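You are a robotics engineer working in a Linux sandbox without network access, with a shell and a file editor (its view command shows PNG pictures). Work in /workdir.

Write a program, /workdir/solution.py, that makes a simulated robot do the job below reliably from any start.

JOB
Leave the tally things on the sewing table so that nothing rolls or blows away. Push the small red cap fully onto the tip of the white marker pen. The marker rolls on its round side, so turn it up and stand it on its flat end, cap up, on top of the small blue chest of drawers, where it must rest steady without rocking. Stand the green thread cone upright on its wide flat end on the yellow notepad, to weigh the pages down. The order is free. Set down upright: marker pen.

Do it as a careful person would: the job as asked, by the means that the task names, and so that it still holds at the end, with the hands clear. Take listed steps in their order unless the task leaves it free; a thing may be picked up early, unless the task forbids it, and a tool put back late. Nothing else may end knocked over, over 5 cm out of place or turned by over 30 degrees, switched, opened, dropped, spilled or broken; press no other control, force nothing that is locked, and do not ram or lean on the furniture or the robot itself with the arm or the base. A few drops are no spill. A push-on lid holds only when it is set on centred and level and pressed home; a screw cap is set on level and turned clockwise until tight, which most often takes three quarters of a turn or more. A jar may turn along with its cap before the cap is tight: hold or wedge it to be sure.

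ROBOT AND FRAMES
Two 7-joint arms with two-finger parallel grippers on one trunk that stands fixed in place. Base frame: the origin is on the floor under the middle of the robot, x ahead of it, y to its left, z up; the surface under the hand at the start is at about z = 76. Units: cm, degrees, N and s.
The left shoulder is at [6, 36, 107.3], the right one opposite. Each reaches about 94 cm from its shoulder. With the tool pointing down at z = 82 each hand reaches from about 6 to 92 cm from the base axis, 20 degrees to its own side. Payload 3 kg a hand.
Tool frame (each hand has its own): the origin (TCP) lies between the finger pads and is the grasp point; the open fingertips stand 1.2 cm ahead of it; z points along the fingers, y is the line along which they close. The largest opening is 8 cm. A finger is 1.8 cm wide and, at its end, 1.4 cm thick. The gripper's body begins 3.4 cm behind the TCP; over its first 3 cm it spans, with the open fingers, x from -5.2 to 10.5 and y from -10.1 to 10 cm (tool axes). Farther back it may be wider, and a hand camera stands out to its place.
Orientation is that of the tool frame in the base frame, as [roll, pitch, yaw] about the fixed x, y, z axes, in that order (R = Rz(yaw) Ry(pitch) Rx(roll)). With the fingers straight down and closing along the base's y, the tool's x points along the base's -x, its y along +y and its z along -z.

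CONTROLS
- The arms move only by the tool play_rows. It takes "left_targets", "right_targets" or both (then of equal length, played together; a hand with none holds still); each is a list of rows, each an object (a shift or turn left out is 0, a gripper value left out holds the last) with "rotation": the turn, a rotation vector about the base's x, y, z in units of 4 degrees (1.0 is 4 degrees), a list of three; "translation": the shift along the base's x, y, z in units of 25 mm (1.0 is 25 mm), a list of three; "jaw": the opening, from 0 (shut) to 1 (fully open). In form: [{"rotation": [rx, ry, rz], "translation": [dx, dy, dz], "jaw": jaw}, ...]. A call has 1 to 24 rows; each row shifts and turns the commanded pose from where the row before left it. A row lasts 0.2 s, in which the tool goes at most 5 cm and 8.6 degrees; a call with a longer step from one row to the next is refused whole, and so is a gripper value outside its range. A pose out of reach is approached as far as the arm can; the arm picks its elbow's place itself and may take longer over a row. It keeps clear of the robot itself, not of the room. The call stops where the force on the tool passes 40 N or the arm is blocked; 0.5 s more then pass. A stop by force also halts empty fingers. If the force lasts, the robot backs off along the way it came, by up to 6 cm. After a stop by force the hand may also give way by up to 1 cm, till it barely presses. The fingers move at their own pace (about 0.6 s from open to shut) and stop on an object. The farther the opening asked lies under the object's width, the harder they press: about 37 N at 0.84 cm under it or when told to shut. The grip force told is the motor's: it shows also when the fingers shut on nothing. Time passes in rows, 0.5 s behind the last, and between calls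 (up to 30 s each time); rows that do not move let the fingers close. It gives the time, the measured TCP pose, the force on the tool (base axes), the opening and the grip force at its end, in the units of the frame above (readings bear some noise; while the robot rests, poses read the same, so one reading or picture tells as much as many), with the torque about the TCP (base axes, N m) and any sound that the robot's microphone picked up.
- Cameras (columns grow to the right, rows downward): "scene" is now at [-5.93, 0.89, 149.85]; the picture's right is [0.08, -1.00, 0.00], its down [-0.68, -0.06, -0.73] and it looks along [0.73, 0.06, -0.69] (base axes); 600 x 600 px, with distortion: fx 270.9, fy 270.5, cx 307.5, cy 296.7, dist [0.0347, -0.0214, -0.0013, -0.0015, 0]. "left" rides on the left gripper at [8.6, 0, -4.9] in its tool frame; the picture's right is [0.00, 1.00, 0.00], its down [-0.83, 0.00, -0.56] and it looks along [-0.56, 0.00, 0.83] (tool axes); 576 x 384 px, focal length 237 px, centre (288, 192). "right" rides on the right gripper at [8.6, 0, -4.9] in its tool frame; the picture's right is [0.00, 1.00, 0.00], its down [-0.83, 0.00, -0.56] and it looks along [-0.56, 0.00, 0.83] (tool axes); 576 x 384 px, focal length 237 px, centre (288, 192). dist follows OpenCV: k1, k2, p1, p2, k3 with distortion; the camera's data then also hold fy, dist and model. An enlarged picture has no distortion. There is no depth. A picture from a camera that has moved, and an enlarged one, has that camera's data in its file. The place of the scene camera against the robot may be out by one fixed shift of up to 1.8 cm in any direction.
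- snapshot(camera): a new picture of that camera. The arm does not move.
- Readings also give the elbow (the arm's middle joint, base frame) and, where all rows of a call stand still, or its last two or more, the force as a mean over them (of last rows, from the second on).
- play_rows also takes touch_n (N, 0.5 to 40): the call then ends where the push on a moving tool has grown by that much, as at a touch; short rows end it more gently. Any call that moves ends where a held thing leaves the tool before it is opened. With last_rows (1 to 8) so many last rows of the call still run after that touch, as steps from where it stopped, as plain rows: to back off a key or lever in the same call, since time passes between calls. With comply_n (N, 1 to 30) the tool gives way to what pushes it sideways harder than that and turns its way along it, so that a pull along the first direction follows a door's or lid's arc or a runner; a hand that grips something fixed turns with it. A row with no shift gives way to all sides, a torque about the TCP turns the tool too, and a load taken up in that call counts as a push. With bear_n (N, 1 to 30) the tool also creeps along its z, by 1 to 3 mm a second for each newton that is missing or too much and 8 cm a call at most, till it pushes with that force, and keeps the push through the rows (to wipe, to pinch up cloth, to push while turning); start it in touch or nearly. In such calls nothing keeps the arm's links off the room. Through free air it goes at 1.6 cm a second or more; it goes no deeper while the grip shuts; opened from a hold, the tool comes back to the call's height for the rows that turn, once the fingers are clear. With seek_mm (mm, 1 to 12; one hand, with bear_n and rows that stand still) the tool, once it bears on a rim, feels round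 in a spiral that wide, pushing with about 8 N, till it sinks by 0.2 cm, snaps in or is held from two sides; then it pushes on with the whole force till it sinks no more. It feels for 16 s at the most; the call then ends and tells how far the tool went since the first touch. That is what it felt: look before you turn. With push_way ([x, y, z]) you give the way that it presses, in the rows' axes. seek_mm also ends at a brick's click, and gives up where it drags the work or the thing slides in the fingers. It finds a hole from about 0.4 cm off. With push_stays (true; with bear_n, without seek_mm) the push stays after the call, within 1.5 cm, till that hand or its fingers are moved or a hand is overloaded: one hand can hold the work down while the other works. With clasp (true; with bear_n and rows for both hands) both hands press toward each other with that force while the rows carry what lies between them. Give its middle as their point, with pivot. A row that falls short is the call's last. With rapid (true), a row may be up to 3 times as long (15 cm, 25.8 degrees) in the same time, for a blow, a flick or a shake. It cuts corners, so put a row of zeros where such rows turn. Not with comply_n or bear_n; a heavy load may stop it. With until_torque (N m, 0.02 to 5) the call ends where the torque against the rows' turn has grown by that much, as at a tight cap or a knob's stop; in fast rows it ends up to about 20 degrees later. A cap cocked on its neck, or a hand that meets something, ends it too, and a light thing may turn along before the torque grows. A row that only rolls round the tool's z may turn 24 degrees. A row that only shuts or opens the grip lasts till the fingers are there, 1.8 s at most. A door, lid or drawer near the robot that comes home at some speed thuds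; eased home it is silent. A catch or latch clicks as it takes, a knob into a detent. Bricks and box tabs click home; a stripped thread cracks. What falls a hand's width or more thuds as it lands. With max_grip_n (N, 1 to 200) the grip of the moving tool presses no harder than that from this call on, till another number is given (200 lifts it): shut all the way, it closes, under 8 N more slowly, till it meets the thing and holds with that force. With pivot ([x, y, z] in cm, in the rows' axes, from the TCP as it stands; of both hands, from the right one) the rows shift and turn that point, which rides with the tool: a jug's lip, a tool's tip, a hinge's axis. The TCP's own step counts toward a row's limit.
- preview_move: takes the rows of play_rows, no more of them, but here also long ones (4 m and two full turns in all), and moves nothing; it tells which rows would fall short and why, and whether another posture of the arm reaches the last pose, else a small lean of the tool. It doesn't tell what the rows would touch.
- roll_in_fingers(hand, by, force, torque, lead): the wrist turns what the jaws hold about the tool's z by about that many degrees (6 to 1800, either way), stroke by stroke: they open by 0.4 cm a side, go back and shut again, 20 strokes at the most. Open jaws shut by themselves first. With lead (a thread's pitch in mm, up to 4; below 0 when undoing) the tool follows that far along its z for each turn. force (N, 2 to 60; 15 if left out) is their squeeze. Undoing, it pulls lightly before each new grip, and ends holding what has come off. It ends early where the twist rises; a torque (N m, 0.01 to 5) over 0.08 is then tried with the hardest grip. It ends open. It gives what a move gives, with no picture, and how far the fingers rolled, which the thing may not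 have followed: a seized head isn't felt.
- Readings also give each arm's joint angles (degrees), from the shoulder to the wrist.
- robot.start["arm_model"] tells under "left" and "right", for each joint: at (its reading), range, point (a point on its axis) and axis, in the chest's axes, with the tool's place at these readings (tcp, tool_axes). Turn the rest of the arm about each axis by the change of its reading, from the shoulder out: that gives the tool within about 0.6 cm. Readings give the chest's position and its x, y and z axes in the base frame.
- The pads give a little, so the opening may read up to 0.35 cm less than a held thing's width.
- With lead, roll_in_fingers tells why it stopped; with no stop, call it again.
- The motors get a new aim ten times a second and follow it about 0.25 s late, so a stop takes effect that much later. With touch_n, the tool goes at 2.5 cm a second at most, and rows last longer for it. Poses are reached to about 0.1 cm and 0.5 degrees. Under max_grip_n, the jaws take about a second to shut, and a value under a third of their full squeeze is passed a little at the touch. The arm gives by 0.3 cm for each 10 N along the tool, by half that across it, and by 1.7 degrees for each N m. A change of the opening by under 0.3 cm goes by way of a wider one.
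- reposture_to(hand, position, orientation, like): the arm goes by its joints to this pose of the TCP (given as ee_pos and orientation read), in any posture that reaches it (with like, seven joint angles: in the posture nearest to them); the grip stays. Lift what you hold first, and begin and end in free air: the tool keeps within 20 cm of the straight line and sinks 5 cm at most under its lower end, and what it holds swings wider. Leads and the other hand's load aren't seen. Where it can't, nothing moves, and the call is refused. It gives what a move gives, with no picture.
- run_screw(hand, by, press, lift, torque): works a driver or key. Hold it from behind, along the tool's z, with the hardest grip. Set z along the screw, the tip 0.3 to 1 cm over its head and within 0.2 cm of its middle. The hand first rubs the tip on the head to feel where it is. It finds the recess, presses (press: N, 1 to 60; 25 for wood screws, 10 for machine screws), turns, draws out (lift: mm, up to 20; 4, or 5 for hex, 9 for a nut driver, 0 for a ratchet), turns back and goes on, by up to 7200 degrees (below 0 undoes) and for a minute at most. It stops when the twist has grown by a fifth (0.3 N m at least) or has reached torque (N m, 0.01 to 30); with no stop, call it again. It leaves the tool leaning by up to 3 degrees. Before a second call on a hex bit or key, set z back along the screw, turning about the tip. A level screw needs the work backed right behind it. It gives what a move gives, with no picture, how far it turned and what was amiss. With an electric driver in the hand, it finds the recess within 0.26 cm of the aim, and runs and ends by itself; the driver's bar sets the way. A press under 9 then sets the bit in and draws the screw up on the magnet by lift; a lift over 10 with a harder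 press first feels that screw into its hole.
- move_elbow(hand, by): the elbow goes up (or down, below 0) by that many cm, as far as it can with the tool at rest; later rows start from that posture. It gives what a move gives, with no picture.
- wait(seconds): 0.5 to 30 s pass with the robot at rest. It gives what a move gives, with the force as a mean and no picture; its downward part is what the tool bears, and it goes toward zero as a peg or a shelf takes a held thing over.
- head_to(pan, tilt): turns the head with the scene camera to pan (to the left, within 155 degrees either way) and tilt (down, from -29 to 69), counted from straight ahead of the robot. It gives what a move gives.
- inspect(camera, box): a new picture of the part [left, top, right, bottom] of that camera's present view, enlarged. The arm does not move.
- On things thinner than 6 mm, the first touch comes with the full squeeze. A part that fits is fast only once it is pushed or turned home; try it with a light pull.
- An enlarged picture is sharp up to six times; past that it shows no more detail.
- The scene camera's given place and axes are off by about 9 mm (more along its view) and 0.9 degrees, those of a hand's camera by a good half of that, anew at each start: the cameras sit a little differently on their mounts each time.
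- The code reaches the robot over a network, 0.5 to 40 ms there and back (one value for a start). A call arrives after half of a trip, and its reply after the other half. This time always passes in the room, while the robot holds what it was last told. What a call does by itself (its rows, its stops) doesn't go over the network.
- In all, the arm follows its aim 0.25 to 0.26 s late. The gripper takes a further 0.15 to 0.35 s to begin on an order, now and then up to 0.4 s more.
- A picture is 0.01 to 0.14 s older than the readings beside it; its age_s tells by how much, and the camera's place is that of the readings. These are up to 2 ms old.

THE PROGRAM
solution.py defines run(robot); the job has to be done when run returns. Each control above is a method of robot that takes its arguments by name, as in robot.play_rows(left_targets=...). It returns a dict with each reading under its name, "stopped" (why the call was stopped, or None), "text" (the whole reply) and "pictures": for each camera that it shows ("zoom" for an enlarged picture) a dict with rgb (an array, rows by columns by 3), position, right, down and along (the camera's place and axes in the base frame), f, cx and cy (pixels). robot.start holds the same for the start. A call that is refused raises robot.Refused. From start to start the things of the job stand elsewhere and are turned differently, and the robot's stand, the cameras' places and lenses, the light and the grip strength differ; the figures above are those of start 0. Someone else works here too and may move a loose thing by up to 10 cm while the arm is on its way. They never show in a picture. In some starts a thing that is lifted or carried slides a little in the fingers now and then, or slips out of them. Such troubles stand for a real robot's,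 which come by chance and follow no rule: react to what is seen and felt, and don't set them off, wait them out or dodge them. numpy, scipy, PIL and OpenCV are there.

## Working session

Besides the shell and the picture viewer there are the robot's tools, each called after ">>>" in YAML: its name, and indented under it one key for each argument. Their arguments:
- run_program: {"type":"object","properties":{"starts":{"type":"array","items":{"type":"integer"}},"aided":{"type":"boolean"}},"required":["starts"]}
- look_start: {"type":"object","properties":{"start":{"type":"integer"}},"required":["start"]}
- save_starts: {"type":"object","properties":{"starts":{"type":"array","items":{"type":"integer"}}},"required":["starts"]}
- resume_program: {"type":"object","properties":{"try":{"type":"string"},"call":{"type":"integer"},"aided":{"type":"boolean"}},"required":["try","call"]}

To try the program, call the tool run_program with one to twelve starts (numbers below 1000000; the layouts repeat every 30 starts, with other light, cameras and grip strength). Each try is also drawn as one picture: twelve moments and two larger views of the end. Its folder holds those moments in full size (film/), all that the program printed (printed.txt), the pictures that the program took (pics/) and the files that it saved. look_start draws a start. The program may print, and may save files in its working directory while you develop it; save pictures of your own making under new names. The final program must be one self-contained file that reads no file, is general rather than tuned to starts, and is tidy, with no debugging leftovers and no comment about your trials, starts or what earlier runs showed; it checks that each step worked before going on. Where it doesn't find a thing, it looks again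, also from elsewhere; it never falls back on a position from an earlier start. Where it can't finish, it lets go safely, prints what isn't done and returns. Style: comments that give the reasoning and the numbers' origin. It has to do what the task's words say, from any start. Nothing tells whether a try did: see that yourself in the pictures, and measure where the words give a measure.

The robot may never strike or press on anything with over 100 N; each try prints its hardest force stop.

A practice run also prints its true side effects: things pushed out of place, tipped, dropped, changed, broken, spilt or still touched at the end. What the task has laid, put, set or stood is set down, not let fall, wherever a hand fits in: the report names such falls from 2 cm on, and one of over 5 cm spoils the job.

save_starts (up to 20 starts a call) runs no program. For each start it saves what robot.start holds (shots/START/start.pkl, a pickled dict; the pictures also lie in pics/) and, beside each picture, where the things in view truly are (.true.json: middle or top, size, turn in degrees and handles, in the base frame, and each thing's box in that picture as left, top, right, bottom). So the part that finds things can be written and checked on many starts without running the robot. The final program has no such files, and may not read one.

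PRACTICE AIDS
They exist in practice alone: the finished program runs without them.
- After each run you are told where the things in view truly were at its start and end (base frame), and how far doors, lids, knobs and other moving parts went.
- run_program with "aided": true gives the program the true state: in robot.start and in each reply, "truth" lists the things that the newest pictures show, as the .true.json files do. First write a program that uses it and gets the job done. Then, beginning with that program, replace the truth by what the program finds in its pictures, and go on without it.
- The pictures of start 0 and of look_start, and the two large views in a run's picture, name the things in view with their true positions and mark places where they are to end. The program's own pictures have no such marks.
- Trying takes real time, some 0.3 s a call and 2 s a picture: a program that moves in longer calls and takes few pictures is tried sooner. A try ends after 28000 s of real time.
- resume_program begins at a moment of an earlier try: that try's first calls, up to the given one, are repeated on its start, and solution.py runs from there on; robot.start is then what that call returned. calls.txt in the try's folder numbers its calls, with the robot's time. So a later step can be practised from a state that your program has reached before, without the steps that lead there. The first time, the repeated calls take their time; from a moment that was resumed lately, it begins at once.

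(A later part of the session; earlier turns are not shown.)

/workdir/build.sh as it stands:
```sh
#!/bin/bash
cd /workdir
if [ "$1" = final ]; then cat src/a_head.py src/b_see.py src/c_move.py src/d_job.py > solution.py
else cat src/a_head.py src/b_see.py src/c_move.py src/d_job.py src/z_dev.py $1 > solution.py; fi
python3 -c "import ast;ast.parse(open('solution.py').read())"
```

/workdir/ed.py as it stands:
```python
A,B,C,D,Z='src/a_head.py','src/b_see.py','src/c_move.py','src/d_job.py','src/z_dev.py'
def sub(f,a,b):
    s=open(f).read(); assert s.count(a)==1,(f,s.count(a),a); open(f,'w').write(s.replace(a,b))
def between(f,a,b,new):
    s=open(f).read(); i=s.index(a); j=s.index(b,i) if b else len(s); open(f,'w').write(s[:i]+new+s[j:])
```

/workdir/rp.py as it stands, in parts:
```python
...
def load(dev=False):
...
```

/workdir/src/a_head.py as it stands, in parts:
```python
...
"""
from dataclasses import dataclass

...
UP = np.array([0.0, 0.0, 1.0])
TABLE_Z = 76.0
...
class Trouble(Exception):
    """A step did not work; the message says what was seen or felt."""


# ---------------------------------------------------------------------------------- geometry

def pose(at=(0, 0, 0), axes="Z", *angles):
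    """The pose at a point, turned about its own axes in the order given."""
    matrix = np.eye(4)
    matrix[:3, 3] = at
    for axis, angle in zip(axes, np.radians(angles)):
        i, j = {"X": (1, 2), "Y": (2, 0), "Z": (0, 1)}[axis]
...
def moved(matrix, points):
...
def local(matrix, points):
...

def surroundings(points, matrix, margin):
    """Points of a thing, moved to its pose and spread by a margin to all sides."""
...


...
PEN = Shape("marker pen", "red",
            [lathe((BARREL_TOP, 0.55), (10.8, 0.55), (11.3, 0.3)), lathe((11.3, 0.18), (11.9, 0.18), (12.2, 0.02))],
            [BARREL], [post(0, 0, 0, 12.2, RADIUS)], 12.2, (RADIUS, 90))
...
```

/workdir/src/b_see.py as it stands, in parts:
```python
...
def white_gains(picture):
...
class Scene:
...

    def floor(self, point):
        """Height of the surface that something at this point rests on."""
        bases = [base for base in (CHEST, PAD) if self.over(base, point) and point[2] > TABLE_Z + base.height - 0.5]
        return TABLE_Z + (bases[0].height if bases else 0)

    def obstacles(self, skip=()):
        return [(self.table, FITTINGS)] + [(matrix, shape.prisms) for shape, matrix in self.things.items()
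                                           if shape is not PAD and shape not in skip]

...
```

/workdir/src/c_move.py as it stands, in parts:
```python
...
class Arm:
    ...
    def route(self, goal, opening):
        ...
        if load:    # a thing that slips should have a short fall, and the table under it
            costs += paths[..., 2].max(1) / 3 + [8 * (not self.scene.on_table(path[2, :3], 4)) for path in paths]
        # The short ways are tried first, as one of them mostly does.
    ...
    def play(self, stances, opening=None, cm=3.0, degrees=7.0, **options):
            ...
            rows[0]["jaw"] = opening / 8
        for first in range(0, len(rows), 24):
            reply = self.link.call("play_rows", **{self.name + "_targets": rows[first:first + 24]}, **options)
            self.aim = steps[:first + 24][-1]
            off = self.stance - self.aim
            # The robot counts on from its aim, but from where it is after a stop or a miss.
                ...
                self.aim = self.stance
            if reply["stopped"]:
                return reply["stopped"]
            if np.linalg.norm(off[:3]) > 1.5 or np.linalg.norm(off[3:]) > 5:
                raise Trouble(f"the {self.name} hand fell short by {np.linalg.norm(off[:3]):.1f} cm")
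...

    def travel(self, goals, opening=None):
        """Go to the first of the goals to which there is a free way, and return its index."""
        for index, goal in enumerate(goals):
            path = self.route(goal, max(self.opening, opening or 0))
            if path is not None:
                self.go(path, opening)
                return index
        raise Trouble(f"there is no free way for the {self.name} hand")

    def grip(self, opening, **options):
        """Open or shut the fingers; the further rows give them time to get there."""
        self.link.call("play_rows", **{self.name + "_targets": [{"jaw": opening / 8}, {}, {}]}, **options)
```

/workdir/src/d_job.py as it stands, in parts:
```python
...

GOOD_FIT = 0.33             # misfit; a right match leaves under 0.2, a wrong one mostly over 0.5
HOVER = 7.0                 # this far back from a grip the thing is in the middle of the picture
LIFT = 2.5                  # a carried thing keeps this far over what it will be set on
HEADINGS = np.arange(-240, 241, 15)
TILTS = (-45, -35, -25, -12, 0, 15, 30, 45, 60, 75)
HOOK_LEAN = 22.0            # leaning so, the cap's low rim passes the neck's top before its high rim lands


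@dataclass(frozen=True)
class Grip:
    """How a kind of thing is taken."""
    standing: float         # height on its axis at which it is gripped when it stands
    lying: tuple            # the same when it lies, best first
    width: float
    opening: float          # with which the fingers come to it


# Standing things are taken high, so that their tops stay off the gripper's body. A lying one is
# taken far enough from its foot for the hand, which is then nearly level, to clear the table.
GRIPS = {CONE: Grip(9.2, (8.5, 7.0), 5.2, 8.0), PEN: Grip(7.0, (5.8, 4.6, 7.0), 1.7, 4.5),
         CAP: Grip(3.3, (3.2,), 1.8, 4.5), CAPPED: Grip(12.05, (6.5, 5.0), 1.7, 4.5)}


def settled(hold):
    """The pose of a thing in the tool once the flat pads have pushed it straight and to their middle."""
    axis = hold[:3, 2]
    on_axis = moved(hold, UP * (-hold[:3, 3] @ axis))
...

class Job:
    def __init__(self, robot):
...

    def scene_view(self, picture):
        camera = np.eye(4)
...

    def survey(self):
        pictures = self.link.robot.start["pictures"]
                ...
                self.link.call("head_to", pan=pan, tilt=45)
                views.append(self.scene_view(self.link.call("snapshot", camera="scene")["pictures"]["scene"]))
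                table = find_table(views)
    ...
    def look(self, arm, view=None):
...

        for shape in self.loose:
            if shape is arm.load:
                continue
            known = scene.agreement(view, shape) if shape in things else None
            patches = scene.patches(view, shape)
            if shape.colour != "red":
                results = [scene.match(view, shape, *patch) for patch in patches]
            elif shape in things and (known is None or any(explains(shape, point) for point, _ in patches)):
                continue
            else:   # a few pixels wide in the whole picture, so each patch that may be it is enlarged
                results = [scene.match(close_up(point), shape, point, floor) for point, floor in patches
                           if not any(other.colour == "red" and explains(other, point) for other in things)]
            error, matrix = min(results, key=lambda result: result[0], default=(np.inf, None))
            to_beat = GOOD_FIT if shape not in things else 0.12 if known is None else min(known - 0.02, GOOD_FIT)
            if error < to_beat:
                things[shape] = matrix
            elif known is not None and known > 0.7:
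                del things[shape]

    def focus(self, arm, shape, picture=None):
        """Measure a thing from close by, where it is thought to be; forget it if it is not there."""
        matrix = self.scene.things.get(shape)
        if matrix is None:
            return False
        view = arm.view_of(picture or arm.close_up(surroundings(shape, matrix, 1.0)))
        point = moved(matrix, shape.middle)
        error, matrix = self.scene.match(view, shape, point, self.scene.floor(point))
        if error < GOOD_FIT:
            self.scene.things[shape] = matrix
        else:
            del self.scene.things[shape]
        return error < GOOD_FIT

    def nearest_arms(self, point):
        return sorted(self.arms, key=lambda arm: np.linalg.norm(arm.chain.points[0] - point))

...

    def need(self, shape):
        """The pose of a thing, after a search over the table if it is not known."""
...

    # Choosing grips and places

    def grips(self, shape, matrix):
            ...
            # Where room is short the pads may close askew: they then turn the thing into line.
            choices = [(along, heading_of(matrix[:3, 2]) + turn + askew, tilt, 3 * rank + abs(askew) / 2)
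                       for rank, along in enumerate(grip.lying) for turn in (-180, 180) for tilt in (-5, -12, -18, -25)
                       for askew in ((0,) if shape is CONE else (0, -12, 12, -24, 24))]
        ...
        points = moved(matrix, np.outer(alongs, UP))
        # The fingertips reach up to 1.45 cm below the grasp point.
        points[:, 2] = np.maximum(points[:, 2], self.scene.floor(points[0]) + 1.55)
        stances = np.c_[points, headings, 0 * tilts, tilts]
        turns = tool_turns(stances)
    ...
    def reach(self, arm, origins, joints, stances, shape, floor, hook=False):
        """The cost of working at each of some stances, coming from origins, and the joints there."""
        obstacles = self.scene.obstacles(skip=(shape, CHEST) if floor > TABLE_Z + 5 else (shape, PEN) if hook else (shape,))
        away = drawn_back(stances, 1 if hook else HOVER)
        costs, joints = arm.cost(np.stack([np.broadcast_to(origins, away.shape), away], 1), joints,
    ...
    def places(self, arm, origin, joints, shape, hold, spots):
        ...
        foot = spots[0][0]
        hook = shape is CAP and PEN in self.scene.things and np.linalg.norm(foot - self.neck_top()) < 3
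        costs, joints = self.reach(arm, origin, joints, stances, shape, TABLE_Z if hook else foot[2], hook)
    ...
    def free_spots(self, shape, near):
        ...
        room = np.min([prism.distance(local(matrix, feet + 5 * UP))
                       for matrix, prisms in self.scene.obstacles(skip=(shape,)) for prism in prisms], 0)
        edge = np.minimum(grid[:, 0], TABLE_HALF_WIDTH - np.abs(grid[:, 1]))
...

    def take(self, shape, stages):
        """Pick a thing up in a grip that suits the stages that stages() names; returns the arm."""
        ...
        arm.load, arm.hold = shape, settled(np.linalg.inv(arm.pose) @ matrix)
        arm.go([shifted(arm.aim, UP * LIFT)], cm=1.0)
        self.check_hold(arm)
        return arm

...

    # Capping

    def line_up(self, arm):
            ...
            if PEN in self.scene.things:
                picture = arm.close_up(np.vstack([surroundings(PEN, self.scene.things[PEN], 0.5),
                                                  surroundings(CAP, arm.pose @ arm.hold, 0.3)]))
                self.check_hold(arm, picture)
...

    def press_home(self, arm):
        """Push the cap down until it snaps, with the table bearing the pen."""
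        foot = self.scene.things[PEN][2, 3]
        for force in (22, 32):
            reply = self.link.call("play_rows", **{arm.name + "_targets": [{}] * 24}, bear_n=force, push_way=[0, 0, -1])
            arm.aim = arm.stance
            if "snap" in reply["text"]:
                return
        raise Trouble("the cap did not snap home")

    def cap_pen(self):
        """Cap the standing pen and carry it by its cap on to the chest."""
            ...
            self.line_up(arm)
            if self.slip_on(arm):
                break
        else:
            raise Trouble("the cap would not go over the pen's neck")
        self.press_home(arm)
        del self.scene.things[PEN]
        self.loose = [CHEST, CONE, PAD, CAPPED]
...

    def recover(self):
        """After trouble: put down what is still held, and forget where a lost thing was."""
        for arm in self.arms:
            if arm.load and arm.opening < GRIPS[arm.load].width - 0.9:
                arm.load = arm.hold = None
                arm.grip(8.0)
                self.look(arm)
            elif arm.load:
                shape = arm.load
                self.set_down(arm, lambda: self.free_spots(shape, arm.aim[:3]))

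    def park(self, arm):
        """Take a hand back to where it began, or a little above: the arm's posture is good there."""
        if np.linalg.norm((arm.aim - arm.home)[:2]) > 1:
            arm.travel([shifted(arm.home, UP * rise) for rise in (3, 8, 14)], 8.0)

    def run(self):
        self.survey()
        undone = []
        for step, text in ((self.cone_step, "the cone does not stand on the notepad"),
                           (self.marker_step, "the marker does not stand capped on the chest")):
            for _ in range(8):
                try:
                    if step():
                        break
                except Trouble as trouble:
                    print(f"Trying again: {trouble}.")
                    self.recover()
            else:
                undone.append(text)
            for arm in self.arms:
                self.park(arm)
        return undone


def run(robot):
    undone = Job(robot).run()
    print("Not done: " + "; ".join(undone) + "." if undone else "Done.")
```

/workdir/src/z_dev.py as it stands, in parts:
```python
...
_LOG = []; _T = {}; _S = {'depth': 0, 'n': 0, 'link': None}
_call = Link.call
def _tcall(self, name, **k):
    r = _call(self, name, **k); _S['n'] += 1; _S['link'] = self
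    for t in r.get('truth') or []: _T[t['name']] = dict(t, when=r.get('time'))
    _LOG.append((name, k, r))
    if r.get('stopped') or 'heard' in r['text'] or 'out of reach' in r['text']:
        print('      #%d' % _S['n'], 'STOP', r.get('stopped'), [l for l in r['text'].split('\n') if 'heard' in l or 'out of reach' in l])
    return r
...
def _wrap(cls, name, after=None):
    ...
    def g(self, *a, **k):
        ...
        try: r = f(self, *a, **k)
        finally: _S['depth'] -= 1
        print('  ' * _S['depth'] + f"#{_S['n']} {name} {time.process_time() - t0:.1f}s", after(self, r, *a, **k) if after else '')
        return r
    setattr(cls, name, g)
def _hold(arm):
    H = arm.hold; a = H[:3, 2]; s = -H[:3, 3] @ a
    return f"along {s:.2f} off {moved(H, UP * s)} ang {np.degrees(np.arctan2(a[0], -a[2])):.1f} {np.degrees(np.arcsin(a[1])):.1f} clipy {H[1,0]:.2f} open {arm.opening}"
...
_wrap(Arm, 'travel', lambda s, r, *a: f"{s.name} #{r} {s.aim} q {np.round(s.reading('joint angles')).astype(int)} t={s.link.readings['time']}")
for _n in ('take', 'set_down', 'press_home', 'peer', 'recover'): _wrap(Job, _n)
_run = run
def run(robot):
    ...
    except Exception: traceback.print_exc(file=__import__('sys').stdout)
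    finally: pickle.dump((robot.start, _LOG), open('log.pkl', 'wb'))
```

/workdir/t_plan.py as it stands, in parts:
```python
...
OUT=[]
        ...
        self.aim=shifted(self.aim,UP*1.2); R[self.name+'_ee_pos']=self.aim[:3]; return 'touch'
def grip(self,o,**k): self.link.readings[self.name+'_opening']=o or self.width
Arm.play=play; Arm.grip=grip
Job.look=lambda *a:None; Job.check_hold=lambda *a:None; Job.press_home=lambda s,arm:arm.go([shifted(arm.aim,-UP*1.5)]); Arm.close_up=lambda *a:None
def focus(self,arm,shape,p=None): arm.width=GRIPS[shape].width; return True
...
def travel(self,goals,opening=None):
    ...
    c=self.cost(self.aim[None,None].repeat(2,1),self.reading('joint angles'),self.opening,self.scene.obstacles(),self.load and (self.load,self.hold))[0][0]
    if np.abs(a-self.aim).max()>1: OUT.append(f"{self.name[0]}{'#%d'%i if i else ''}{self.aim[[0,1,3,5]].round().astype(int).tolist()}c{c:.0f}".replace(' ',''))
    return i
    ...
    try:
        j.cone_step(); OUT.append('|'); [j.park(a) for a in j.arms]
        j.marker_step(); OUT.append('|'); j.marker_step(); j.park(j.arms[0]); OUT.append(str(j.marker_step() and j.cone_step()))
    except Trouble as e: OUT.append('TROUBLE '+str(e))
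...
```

```bash
cd /workdir && python3 - <<'EOF'
from ed import *
sub(A,'''    """A step did not work; the message says what was seen or felt."""
''','''    """A step did not work; the message says what was seen or felt."""


class Slid(Trouble):
    """The opening changed while a thing was carried."""


class Missing(Trouble):
    """A search of the whole table did not find a thing."""
''')
sub(B,'''        return [(self.table, FITTINGS)] + [(matrix, shape.prisms) for shape, matrix in self.things.items()
                                           if shape is not PAD and shape not in skip]''',
'''        return [(self.table, FITTINGS)] + [(matrix, shape.prisms) for shape, matrix in self.things.items()
                                           if shape not in skip]''')
sub(B,'''    def floor(self, point):
        """Height of the surface that something at this point rests on."""
        bases = [base for base in (CHEST, PAD) if self.over(base, point) and point[2] > TABLE_Z + base.height - 0.5]
        return TABLE_Z + (bases[0].height if bases else 0)
''','''    def bases(self, point):
        """Those of chest and pad that lie under a point."""
        return [base for base in (CHEST, PAD) if self.over(base, point) and point[2] > TABLE_Z + base.height - 0.5]

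    def floor(self, point):
        """Height of the surface that something at this point rests on."""
        return TABLE_Z + max((base.height for base in self.bases(point)), default=0)
''')
sub(C,'''        for first in range(0, len(rows), 24):
            reply = self.link.call("play_rows", **{self.name + "_targets": rows[first:first + 24]}, **options)
            self.aim = steps[:first + 24][-1]
''','''        # A load that slides down drags over the table, so it is felt for after every 4.5 cm.
        count = int(np.clip(4.5 / cm, 1, 24)) if self.load else 24
        for first in range(0, len(rows), count):
            before = self.opening
            reply = self.link.call("play_rows", **{self.name + "_targets": rows[first:first + count]}, **options)
            self.aim = steps[:first + count][-1]
''')
sub(C,'''            if reply["stopped"]:
                return reply["stopped"]
''','''            if self.load and before - self.opening > 0.15:
                raise Slid(f"the {self.load.name} slid in the fingers")
            if reply["stopped"]:
                return reply["stopped"]
''')
between(C,"    def travel(self, goals, opening=None):","    def grip(self",'''    def travel(self, goals, opening=None):
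        """Go to the first of the goals to which there is a free way, and return its index."""
        for rise in (0, 4, 4):      # a hand that is hemmed in may get free by going straight up
            if rise:
                self.go([shifted(self.aim, UP * rise)], cm=0.5, touch_n=4)
            for index, goal in enumerate(goals):
                path = self.route(goal, max(self.opening, opening or 0))
                if path is not None:
                    self.go(path, opening, cm=1.5 if self.load else 3.0)
                    return index
        raise Trouble(f"there is no free way for the {self.name} hand")

''')
sub(C,'''            costs += paths[..., 2].max(1) / 3 + [8''','''            costs += paths[..., 2].mean(1) / 2 + [8''')

between(D,"GOOD_FIT = ","def settled(",'''GOOD_FIT = 0.33             # misfit; a right match leaves under 0.2, a wrong one mostly over 0.5
HOVER = 7.0                 # this far back from a grip the thing is in the middle of the picture
CLEAR_Z = 91.0              # with the TCP this high the fingers pass over cone, chest and standing pen
HEADINGS = np.arange(-240, 241, 15)
TILTS = (-45, -35, -25, -12, 0, 15, 30, 45, 60, 75)
HOOK_LEAN = 22.0            # leaning so, the cap's low rim passes the neck's top before its high rim lands


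@dataclass(frozen=True)
class Grip:
    """How a kind of thing is taken."""
    standing: float         # height on its axis at which it is gripped when it stands
    lying: dict             # the heights to choose from when it lies, each with what speaks against it
    width: float
    opening: float          # with which the fingers come to it
    lift: float = 2.5       # how high over a surface it is carried


# Standing things are taken high, so that their tops stay off the gripper's body. A lying one is
# taken near its middle, yet far enough from its foot for the hand to clear the table once it is level.
# The cone can slide 3.2 cm and still be held; it should then not yet catch on the pad.
GRIPS = {CONE: Grip(9.2, {7.0: 0, 8.5: 5}, 5.2, 8.0, 4.2), PEN: Grip(7.0, {5.8: 0, 4.6: 2, 7.0: 12}, 1.7, 4.5),
         CAP: Grip(3.3, {3.2: 0}, 1.8, 4.5), CAPPED: Grip(12.05, {6.5: 0, 5.0: 3}, 1.7, 4.5)}


''')
between(D,"def surroundings(","class Job:",'''def framing(shape, matrix, margin):
    """Points that a picture of a thing's coloured parts has to take in."""
    return surroundings(np.vstack(shape.coloured), matrix, margin)


''')
between(D,"        for shape in self.loose:\n            if shape is arm.load","    def nearest_arms",'''        for shape in self.loose:
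            if shape is arm.load:
                continue
            known = scene.agreement(view, shape) if shape in things else np.inf
            unseen = shape in things and known == np.inf
            patches = scene.patches(view, shape)
            if shape.colour != "red":
                results = [scene.match(view, shape, *patch) for patch in patches]
            elif unseen or known < 0.6 or shape in things and any(explains(shape, point) for point, _ in patches):
                continue
            else:   # a few pixels wide in the whole picture, so each patch that may be it is enlarged
                results = [scene.match(close_up(point), shape, point, floor) for point, floor in patches
                           if not any(other.colour == "red" and explains(other, point) for other in things)]
            error, matrix = best(results)
            # What is known gives way only to a clearly better match.
            if error < (0.08 if unseen else min(0.6 * known, GOOD_FIT)):
                things[shape] = matrix
            elif 0.7 < known < np.inf:
                scene.forget(shape)

    def focus(self, arm, shape, picture=None):
        """Measure a thing from close by, where it is thought to be; forget it if it is not there."""
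        matrix = self.scene.things.get(shape)
        if matrix is None:
            return False
        view = arm.view_of(picture or arm.close_up(framing(shape, matrix, 1.0)))
        point = moved(matrix, shape.middle)
        error, matrix = self.scene.match(view, shape, point, self.scene.floor(point))
        if error < GOOD_FIT:
            self.scene.things[shape] = matrix
        else:
            self.scene.forget(shape)
        return error < GOOD_FIT

''')
between(D,"    def need(self, shape):","    # Choosing grips and places",'''    def likely_points(self, shape):
        """Where to look for a thing: where it last was, where the head sees its colour, then all over."""
        if shape in self.scene.last_seen:
            yield self.scene.last_seen[shape], 0
        for point, _ in self.scene.patches(self.scene_view(), shape):
            yield point, 0
        for side in (0, -70, 70):
            for x, y in ((14, 22), (14, -24), (32, 22), (34, -24), (14, 4), (48, -20)):
                yield moved(self.scene.table, (x, y, 0)), side

    def need(self, shape):
        """The pose of a thing, after a search if it is not known."""
        for point, side in self.likely_points(shape) if shape not in self.scene.things else ():
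            try:
                self.peer(point, side)
            except Trouble as trouble:
                print(f"While looking for the {shape.name}: {trouble}.")
            if shape in self.scene.things:
                break
        if shape not in self.scene.things:
            raise Missing(f"the {shape.name} is nowhere to be seen on the table")
        return self.scene.things[shape]

    def check_hold(self, arm, picture=None):
        """Make sure that the load is still held, and measure how it now sits in the fingers."""
        shape = arm.load
        if arm.opening < 0.75 * GRIPS[shape].width:
            raise Trouble(f"the {shape.name} is no longer in the fingers")
        for margin in (1.2, 5.0):
            view = arm.view_of(picture or arm.close_up(framing(shape, arm.pose @ arm.hold, margin)), with_load=False)
            error, hold = self.scene.match_held(view, shape, arm.pose, arm.hold)
            if error < GOOD_FIT:
                arm.hold = hold
                return
            picture = None
        raise Trouble(f"the {shape.name} does not show in the fingers as it should")

''')
between(D,"    def scene_view(self","    def survey",'''    def scene_view(self, picture=None):
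        picture = picture or self.link.call("snapshot", camera="scene")["pictures"]["scene"]
        camera = np.eye(4)
        camera[:3] = np.c_[picture["right"], picture["down"], picture["along"], picture["position"]]
        return View(picture, camera, white_gains(picture))

''')
sub(D,'''views.append(self.scene_view(self.link.call("snapshot", camera="scene")["pictures"]["scene"]))''','''views.append(self.scene_view())''')
sub(D,'''tilt, 3 * rank + abs(askew) / 2)
                       for rank, along in enumerate(grip.lying) for turn''','''tilt, cost + abs(askew) / 2)
                       for along, cost in grip.lying.items() for turn''')
sub(D,'''        # The fingertips reach up to 1.45 cm below the grasp point.
        points[:, 2] = np.maximum(points[:, 2], self.scene.floor(points[0]) + 1.55)
''','''        # The corners of the fingertips, 1.2 cm ahead and 0.9 cm aside, stay 0.1 cm off the surface.
        lowest = 1.2 * np.cos(np.radians(tilts)) + 0.9 * np.abs(np.sin(np.radians(tilts)))
        points[:, 2] = np.maximum(points[:, 2], self.scene.floor(points[0]) + lowest + 0.1)
''')
sub(D,'''        obstacles = self.scene.obstacles(skip=(shape, CHEST) if floor > TABLE_Z + 5 else (shape, PEN) if hook else (shape,))
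''','''        under = [base for base in (CHEST, PAD) if abs(TABLE_Z + base.height - floor) < 0.3]
        obstacles = self.scene.obstacles(skip=[shape, *under, *[PEN] * hook])
''')
sub(D,"hook = shape is CAP and PEN in self.scene.things and np.linalg.norm(foot - self.neck_top()) < 3","hook = shape is CAP and PEN in self.scene.things and bool(np.linalg.norm(foot - self.neck_top()) < 3)")
sub(D,"for matrix, prisms in self.scene.obstacles(skip=(shape,)) for prism in prisms], 0)","for matrix, prisms in self.scene.obstacles(skip=(shape, PAD)) for prism in prisms], 0)")
between(D,"    def take(self, shape, stages):","    # Capping",'''    def approach(self, shape, stages):
        """Bring a hand over a thing and see it from there; returns the arm and the stance of its grip."""
        watching = None
        for _ in range(5):
            point = moved(self.need(shape), shape.middle)
            onward = stages()
            for arm in self.nearest_arms(point):
                grips = self.plan(arm, shape, onward)
                if len(grips):
                    break
            else:
                raise Trouble(f"no hand can take the {shape.name} where it has to go")
            # The hand stays high until it has looked, for things may have been moved meanwhile.
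            stations = drawn_back(grips, HOVER)
            stations[:, 2] = np.maximum(stations[:, 2], CLEAR_Z)
            near = (np.linalg.norm((stations - arm.aim)[:, :3], axis=1) < 3) & (np.abs(stations - arm.aim)[:, 3:].max(1) < 8)
            if arm is watching and near.any():
                return arm, grips[near.argmax()]
            arm.travel(stations, GRIPS[shape].opening)
            self.look(arm)
            watching = arm if self.focus(arm, shape) else None
        raise Trouble(f"the {shape.name} was never where the last look had shown it")

    def confirm(self, arm, shape):
        """Measure a thing afresh; returns by how much its place had to be put right."""
        before = self.scene.things[shape]
        if self.focus(arm, shape):
            after = self.scene.things[shape]
            shift = moved(after, shape.middle) - moved(before, shape.middle)
            if np.linalg.norm(shift) < 0.8 and after[:3, 2] @ before[:3, 2] > 0.99:
                return shift
        raise Trouble(f"the {shape.name} has been moved")

    def take(self, shape, stages):
        """Pick a thing up in a grip that suits the stages that stages() names; returns the arm."""
        arm, grip = self.approach(shape, stages)
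        hover = drawn_back(grip, HOVER)
        arm.travel([hover])
        try:
            for _ in range(2):      # the last look is from between the fingers, where it is the most exact
                grip = shifted(grip, self.confirm(arm, shape))
                if arm.play([grip], cm=0.5, touch_n=4) and np.linalg.norm((arm.aim - grip)[:3]) > 0.4:
                    raise Trouble(f"the fingers touched something on their way to the {shape.name}")
            arm.grip(0)
            if abs(arm.opening - GRIPS[shape].width) > 0.8:
                raise Trouble(f"the fingers shut to {arm.opening:.1f} cm, which is not the {shape.name}'s width")
        except Trouble:
            arm.grip(GRIPS[shape].opening)
            arm.play([hover], cm=1.0)
            raise
        arm.load, arm.hold = shape, settled(np.linalg.inv(arm.pose) @ self.scene.things.pop(shape))
        self.lift(arm)
        return arm

    def lift(self, arm):
        """Raise the load to the height at which it is carried, and see how it sits."""
        for _ in range(4):
            points = moved(arm.pose @ arm.hold, np.vstack(arm.load.coloured + arm.load.plain))
            lack = self.scene.floor(points.mean(0)) + GRIPS[arm.load].lift - points[:, 2].min()
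            if lack < 0.7:
                return
            with suppress(Slid):
                arm.go([shifted(arm.aim, UP * lack)], cm=1.0)
            self.check_hold(arm)

    def bring(self, arm, spots, height):
        """Carry the load to that height over the best of the spots; returns the spot."""
        for _ in range(4):
            stances = self.places(arm, arm.aim, arm.reading("joint angles"), arm.load, arm.hold, spots)[0][:8]
            if not len(stances):
                break
            try:
                chosen = stances[arm.travel([shifted(stance, UP * height) for stance in stances])]
                return moved(tool_pose(chosen), arm.hold[:3, 3])
            except Slid:
                self.check_hold(arm)
                self.lift(arm)
        raise Trouble(f"the {arm.name} hand cannot bring the {arm.load.name} to its place")

    def set_down(self, arm, spots):
        """Stand the load upright on one of the spots that spots() names, let go and draw back."""
        shape = arm.load
        for _ in range(4):
            foot = self.bring(arm, spots(), GRIPS[shape].lift)
            self.check_hold(arm)
            self.look(arm)
            if min(np.linalg.norm(foot - other) for other, _ in spots()) < 1.5:
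                break
        else:
            raise Trouble(f"the place for the {shape.name} kept changing")
        heading = arm.aim[3]
        arm.go([upright(arm.hold, foot + UP * 2.0, heading)], cm=0.7, degrees=3)
        if not arm.play([upright(arm.hold, foot - UP * 1.2, heading)], cm=0.15, touch_n=2):
            raise Trouble(f"the {shape.name} met no surface where it was to stand")
        self.scene.things[shape] = pose(foot)
        arm.load = arm.hold = None
        # Loosened first, the fingers still hem it in while it settles on its foot.
        arm.grip(arm.opening + 0.6)
        arm.grip(GRIPS[shape].opening)
        arm.go([drawn_back(arm.aim, HOVER)], cm=1.0)
        self.look(arm)
        if not self.focus(arm, shape) or not stands(self.scene.things[shape]):
            raise Trouble(f"the {shape.name} does not stand where it was set down")

    def give_up_load(self, arm):
        """Lower whatever is between the fingers until it bears on something, let go and rise."""
        drop = arm.aim[2] - self.scene.floor(arm.aim[:3]) - 1.5
        if arm.opening > 0.5 and drop > 0:
            with suppress(Trouble):
                arm.play([shifted(arm.aim, -UP * drop)], cm=0.3, touch_n=2)
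        self.scene.last_seen[arm.load] = np.r_[arm.aim[:2], TABLE_Z]
        opening = GRIPS[arm.load].opening
        arm.load = arm.hold = None
        arm.grip(opening)
        arm.go([shifted(arm.aim, UP * np.clip(CLEAR_Z - arm.aim[2], 4, 12))], cm=0.5, touch_n=4)
        self.look(arm)

''')
sub(D,'''np.vstack([surroundings(PEN, self.scene.things[PEN], 0.5),
                                                  surroundings(CAP, arm.pose @ arm.hold, 0.3)]))''','''np.vstack([framing(PEN, self.scene.things[PEN], 0.5),
                                                  framing(CAP, arm.pose @ arm.hold, 0.5)]))''')
between(D,"    def press_home(self, arm):","    def cap_pen",'''    def press_home(self, arm):
        """Push the cap down, with the table bearing the pen; returns whether it snapped home."""
        for force in (22, 32):
            reply = self.link.call("play_rows", **{arm.name + "_targets": [{}] * 24}, bear_n=force, push_way=[0, 0, -1])
            arm.aim = arm.stance
            if "snap" in reply["text"]:
                return True
        arm.go([shifted(arm.aim, UP * 5.5)], cm=0.5)
        return False

''')
sub(D,'''            if self.slip_on(arm):
                break
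        else:
            raise Trouble("the cap would not go over the pen's neck")
        self.press_home(arm)
''','''            if self.slip_on(arm) and self.press_home(arm):
                break
        else:
            raise Trouble("the cap would not go home on the pen")
''')
sub(D,'''        arm.go([shifted(arm.aim, UP * LIFT)], cm=1.0)
        self.check_hold(arm)
        self.set_down''','''        self.lift(arm)
        self.set_down''')
between(D,"    def recover(self):",None,'''    def recover(self):
        """After trouble: stand what is still held on the table, or else let it go gently."""
        for arm in self.arms:
            shape = arm.load
            if shape:
                with suppress(Trouble):
                    self.check_hold(arm)
                    self.set_down(arm, lambda: self.free_spots(shape, arm.aim[:3]))
            if arm.load:
                with suppress(Trouble):
                    self.give_up_load(arm)

    def park(self, arm):
        """Take a hand back to a little over where it began, if there is a free way."""
        if np.linalg.norm((arm.aim - arm.home)[:2]) > 1:
            with suppress(Trouble):
                arm.travel([shifted(arm.home, UP * rise) for rise in (3, 8, 14)], 8.0)
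                self.look(arm)

    def attempt(self, step):
        """Repeat an errand's step until nothing is left to do; returns whether that was reached."""
        for _ in range(12):
            try:
                if step():
                    return True
            except Trouble as trouble:
                print(f"Setback: {trouble}.")
                self.recover()
                if isinstance(trouble, Missing):
                    break
        return False

    def run(self):
        """Do the job; returns what is not done."""
        self.survey()
        errands = [(self.cone_step, "the cone does not stand on the notepad"),
                   (self.marker_step, "the marker does not stand capped on the chest")]
        # The standing marker is easily upset, so it comes last. But where the cone is far from both
        # hands, one arm must reach round the thread stand for it, and is badly posed for fine work after.
        if all(np.linalg.norm((self.need(CONE)[:3, 3] - arm.home[:3])[:2]) > 40 for arm in self.arms):
            errands.reverse()
        for _ in range(2):      # the second round sees to what was undone in the meantime
            undone = []
            for step, text in errands:
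                if not self.attempt(step):
                    undone.append(text)
                for arm in self.arms:
                    self.park(arm)
        return undone


def run(robot):
    try:
        undone = Job(robot).run()
    except Trouble as trouble:
        undone = [str(trouble), "neither the cone nor the marker has been put away"]
    print("Not done: " + "; ".join(undone) + "." if undone else "Done.")
''')
sub(A,"from dataclasses import dataclass","from contextlib import suppress\nfrom dataclasses import dataclass")
EOF
OMP_NUM_THREADS=1 python3 t_hold.py
```

```text
016_start3 marker pen along 7.05 off [ 0.13 -0.    0.62] ang 78.0 -0.0
   40 0.061 along 7.05 off [ 0.51 -0.03  1.16] ang 66.2 0.1 [-0.12 -0.17  0.03] tilt 78.2 79
   42 0.062 along 7.21 off [ 0.62 -0.03  1.17] ang 62.1 0.2 [ 0.   -0.02  0.16] tilt 11.8 11
   44 0.028 along 7.21 off [ 0.63 -0.03  1.18] ang 62.0 0.2 [ 0.07 -0.02  0.13] tilt 12.0 11
016_start5 green thread cone along 9.10 off [-0.07  0.   -0.12] ang 59.7 0.0
   14 0.167 along 9.18 off [0.   0.02 0.  ] ang 59.5 -0.2 [-0.04  0.18 -0.08] tilt 0.6 0
016_start5 green thread cone along 9.24 off [-0.13  0.   -0.23] ang 60.2 -0.0
   30 0.214 along 11.49 off [-0.14 -0.03 -0.21] ang 57.3 -0.0 [0.19 0.2  0.21] tilt 2.8 1
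   32 0.161 along 11.52 off [-0.14 -0.07 -0.21] ang 57.4 -0.1 [0.05 0.28 0.2 ] tilt 2.9 0
016_start4 marker pen along 7.03 off [0.14 0.   0.68] ang 78.2 -0.0
   47 0.023 along 6.98 off [ 0.14 -0.04  0.66] ang 77.6 -0.5 [-0.1  -0.1  -0.05] tilt 89.4 90
   49 0.020 along 6.97 off [ 0.15 -0.04  0.67] ang 77.3 -0.6 [ 0.1  -0.04  0.16] tilt 0.4 1
015_start0 marker cap along 3.40 off [-0.01 -0.   -0.  ] ang 0.2 -0.0
   57 0.030 along 3.36 off [ 0.   -0.03 -0.  ] ang 0.1 0.3 [ 0.06  0.13 -0.04] tilt 0.1 0
   60 0.034 along 3.37 off [-0.04 -0.03 -0.  ] ang 0.2 0.4 [ 0.05  0.15 -0.02] tilt 0.3 1
   68 0.040 along 3.32 off [ 0.05 -0.01 -0.  ] ang -0.0 -0.0 [ 0.    0.11 -0.04] tilt 0.5 1
   70 0.054 along 3.31 off [ 0.06 -0.03 -0.  ] ang -0.1 -0.1 [0.1  0.02 0.03] tilt 0.8 1
016_start4 marker cap along 3.48 off [ 0.03 -0.    0.02] ang 30.1 0.0
   76 0.031 along 3.44 off [ 0.1  -0.04  0.06] ang 29.7 -0.1 [0.   0.29 0.05] tilt 0.4 0
   79 0.136 along 3.45 off [ 0.09 -0.04  0.05] ang 29.7 -0.1 [-0.16  0.16  0.03] tilt 0.5 1
   87 0.051 along 3.41 off [ 0.11 -0.04  0.06] ang 29.4 -0.2 [-0.17  0.14  0.05] tilt 0.6 0
   89 0.038 along 3.44 off [ 0.08 -0.02  0.05] ang 29.3 -0.1 [0.24 0.12 0.03] tilt 0.4 0
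```

```bash
cd /workdir && python3 - <<'EOF'
from ed import *
sub(Z,"_call = Link.call\n",'''_F = []; _print = print
def dprint(*a): _F.append(' '.join(map(str, a)))
def print(*a, **k): dprint('>>', *a); _print(*a, **k)
_H = {}
def _slips(n, name, r):
    for arm in _S.get('arms', []):
        if not arm.load or name != 'play_rows': 
            if not arm.load: _H.pop(arm.name, None)
            continue
        t = _T.get(_N[arm.load])
        if not t or t.get('when') != r.get('time'): continue
        now = (arm.load, local(arm.pose, t['centre']))
        old = _H.get(arm.name)
        if old and old[0] is now[0] and np.linalg.norm(old[1] - now[1]) > 0.3:
            dprint(f"      #{n} SLIP {arm.load.name} by {now[1] - old[1]} z {t['centre']} tilt {t['tilt']} open {arm.opening} F {arm.reading('grip_force')} t={r['time']}")
        _H[arm.name] = now
def _moves(n, r):
    for t in r.get('truth') or []:
        old = _T.get(t['name'])
        held = [_N[a.load] for a in _S.get('arms', []) if a.load] + ['marker cap'] * any(a.load is CAPPED for a in _S.get('arms', []))
        if old and 'centre' in t and 'drawer' not in t['name'] and t['name'] not in held and np.linalg.norm(np.subtract(old['centre'], t['centre'])) > 1:
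            dprint(f"      #{n} MOVED {t['name']} {old['centre']} {old.get('yaw')} -> {t['centre']} {t.get('yaw')} tilt {t.get('tilt')} t={r.get('time')}")
_init = Job.__init__
def _jinit(self, robot): _init(self, robot); _S['arms'] = self.arms
Job.__init__ = _jinit
_call = Link.call
''')
sub(Z,"""    for t in r.get('truth') or []: _T[t['name']] = dict(t, when=r.get('time'))
    _LOG""","""    _moves(_S['n'], r)
    for t in r.get('truth') or []: _T[t['name']] = dict(t, when=r.get('time'))
    _slips(_S['n'], name, r)
    _LOG""")
sub(Z,"        print('      #%d'","        dprint('      #%d'")
sub(Z,"        print('  ' * _S","        dprint('  ' * _S")
sub(Z,"'peer', 'recover')","'peer', 'recover', 'give_up_load')")
sub(Z,"""    finally: pickle.dump((robot.start, _LOG), open('log.pkl', 'wb'))""","""    finally:
        pickle.dump((robot.start, _LOG), open('log.pkl', 'wb')); open('dev.txt', 'w').write('\\n'.join(_F) + '\\n')
        _print('\\n'.join(l.strip()[:130] for l in _F if 'SLIP' in l or 'MOVED' in l))""")
s=open('t_plan.py').read()
s=s.replace("Job.press_home=lambda s,arm:arm.go([shifted(arm.aim,-UP*1.5)])","Job.press_home=lambda s,arm:arm.go([shifted(arm.aim,-UP*1.5)]) or True")
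s=s.replace("def grip(self,o,**k): self.link.readings[self.name+'_opening']=o or self.width","def grip(self,o,**k): self.link.readings[self.name+'_opening']=o or self.width\nJob.survey=lambda s:None")
s=s.replace("""        j.cone_step(); OUT.append('|'); [j.park(a) for a in j.arms]
        j.marker_step(); OUT.append('|'); j.marker_step(); j.park(j.arms[0]); OUT.append(str(j.marker_step() and j.cone_step()))""","        OUT.append(str(j.run()))")
s=s.replace("if np.abs(a-self.aim).max()>1:","if np.abs(a-self.aim)[:2].max()>1 or abs(a[2]-self.aim[2])<.1:")
open('t_plan.py','w').write(s)
EOF
export OMP_NUM_THREADS=1; (python3 t_plan.py 14 5 0 & python3 t_plan.py 19 22 11; wait); df -h . | tail -1; du -sh runs
```

```text
19 r[58,-26,-75,45]c1 r[78,-32,-120,45]c2 r[45,-24,0,0]c1 l[59,26,10,-25]c5 l[59,29,75,72]c8 l[53,14,-165,45]c1 l[59,28,-90,45]c11 l[72,8,-195,45]c8 l[47,24,0,0]c1 [] 12s
14 l[18,69,91,-5]c26 l[23,75,120,85]c8 l[18,62,150,60]c9 l[23,74,105,60]c12 l[39,62,105,60]c9 l#2[7,78,0,0]c21 l[60,17,-75,75]c17 l[52,22,-165,75]c5 l[76,43,-135,75]c5 l#2[7,78,0,0]c19 [] 13s
5 r[62,-28,-75,60]c1 r[86,-33,-120,60]c2 r[53,-26,0,0]c0 l[62,26,58,-5]c1 l[59,28,90,85]c8 l[53,15,-180,45]c1 l[59,28,-165,45]c12 l[70,8,-180,45]c7 l[56,19,0,0]c0 [] 8s
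22 r[60,-32,-60,60]c1 r[96,-30,-150,60]c7 r[57,-20,0,0]c1 l[59,34,75,65]c8 l[53,20,-180,45]c2 l[59,33,-165,45]c12 l[71,13,-180,45]c7 l[60,31,0,0]c0 [] 10s
0 r[58,-30,-45,45]c1 r[77,-28,-105,45]c2 r[57,-20,0,0]c2 l[60,25,34,-18]c1 l[59,29,105,72]c8 l[58,15,60,0]c1 l[59,28,60,0]c11 l[79,28,0,0]c8 l[54,31,0,0]c0 [] 13s
11 r[57,-37,-75,60]c1 r[87,-19,-120,60]c2 r[49,-19,0,0]c0 l[59,36,10,-25]c12 l[59,39,90,65]c8 l[53,24,-165,45]c2 l[59,38,-90,45]c11 l[74,19,-180,45]c7 l[57,29,0,0]c0 [] 13s
/dev/vda        252G  1.9G   80G   3% /
328M	runs
```

```bash
cd /workdir && ./build.sh
```

```text
(no output)
```

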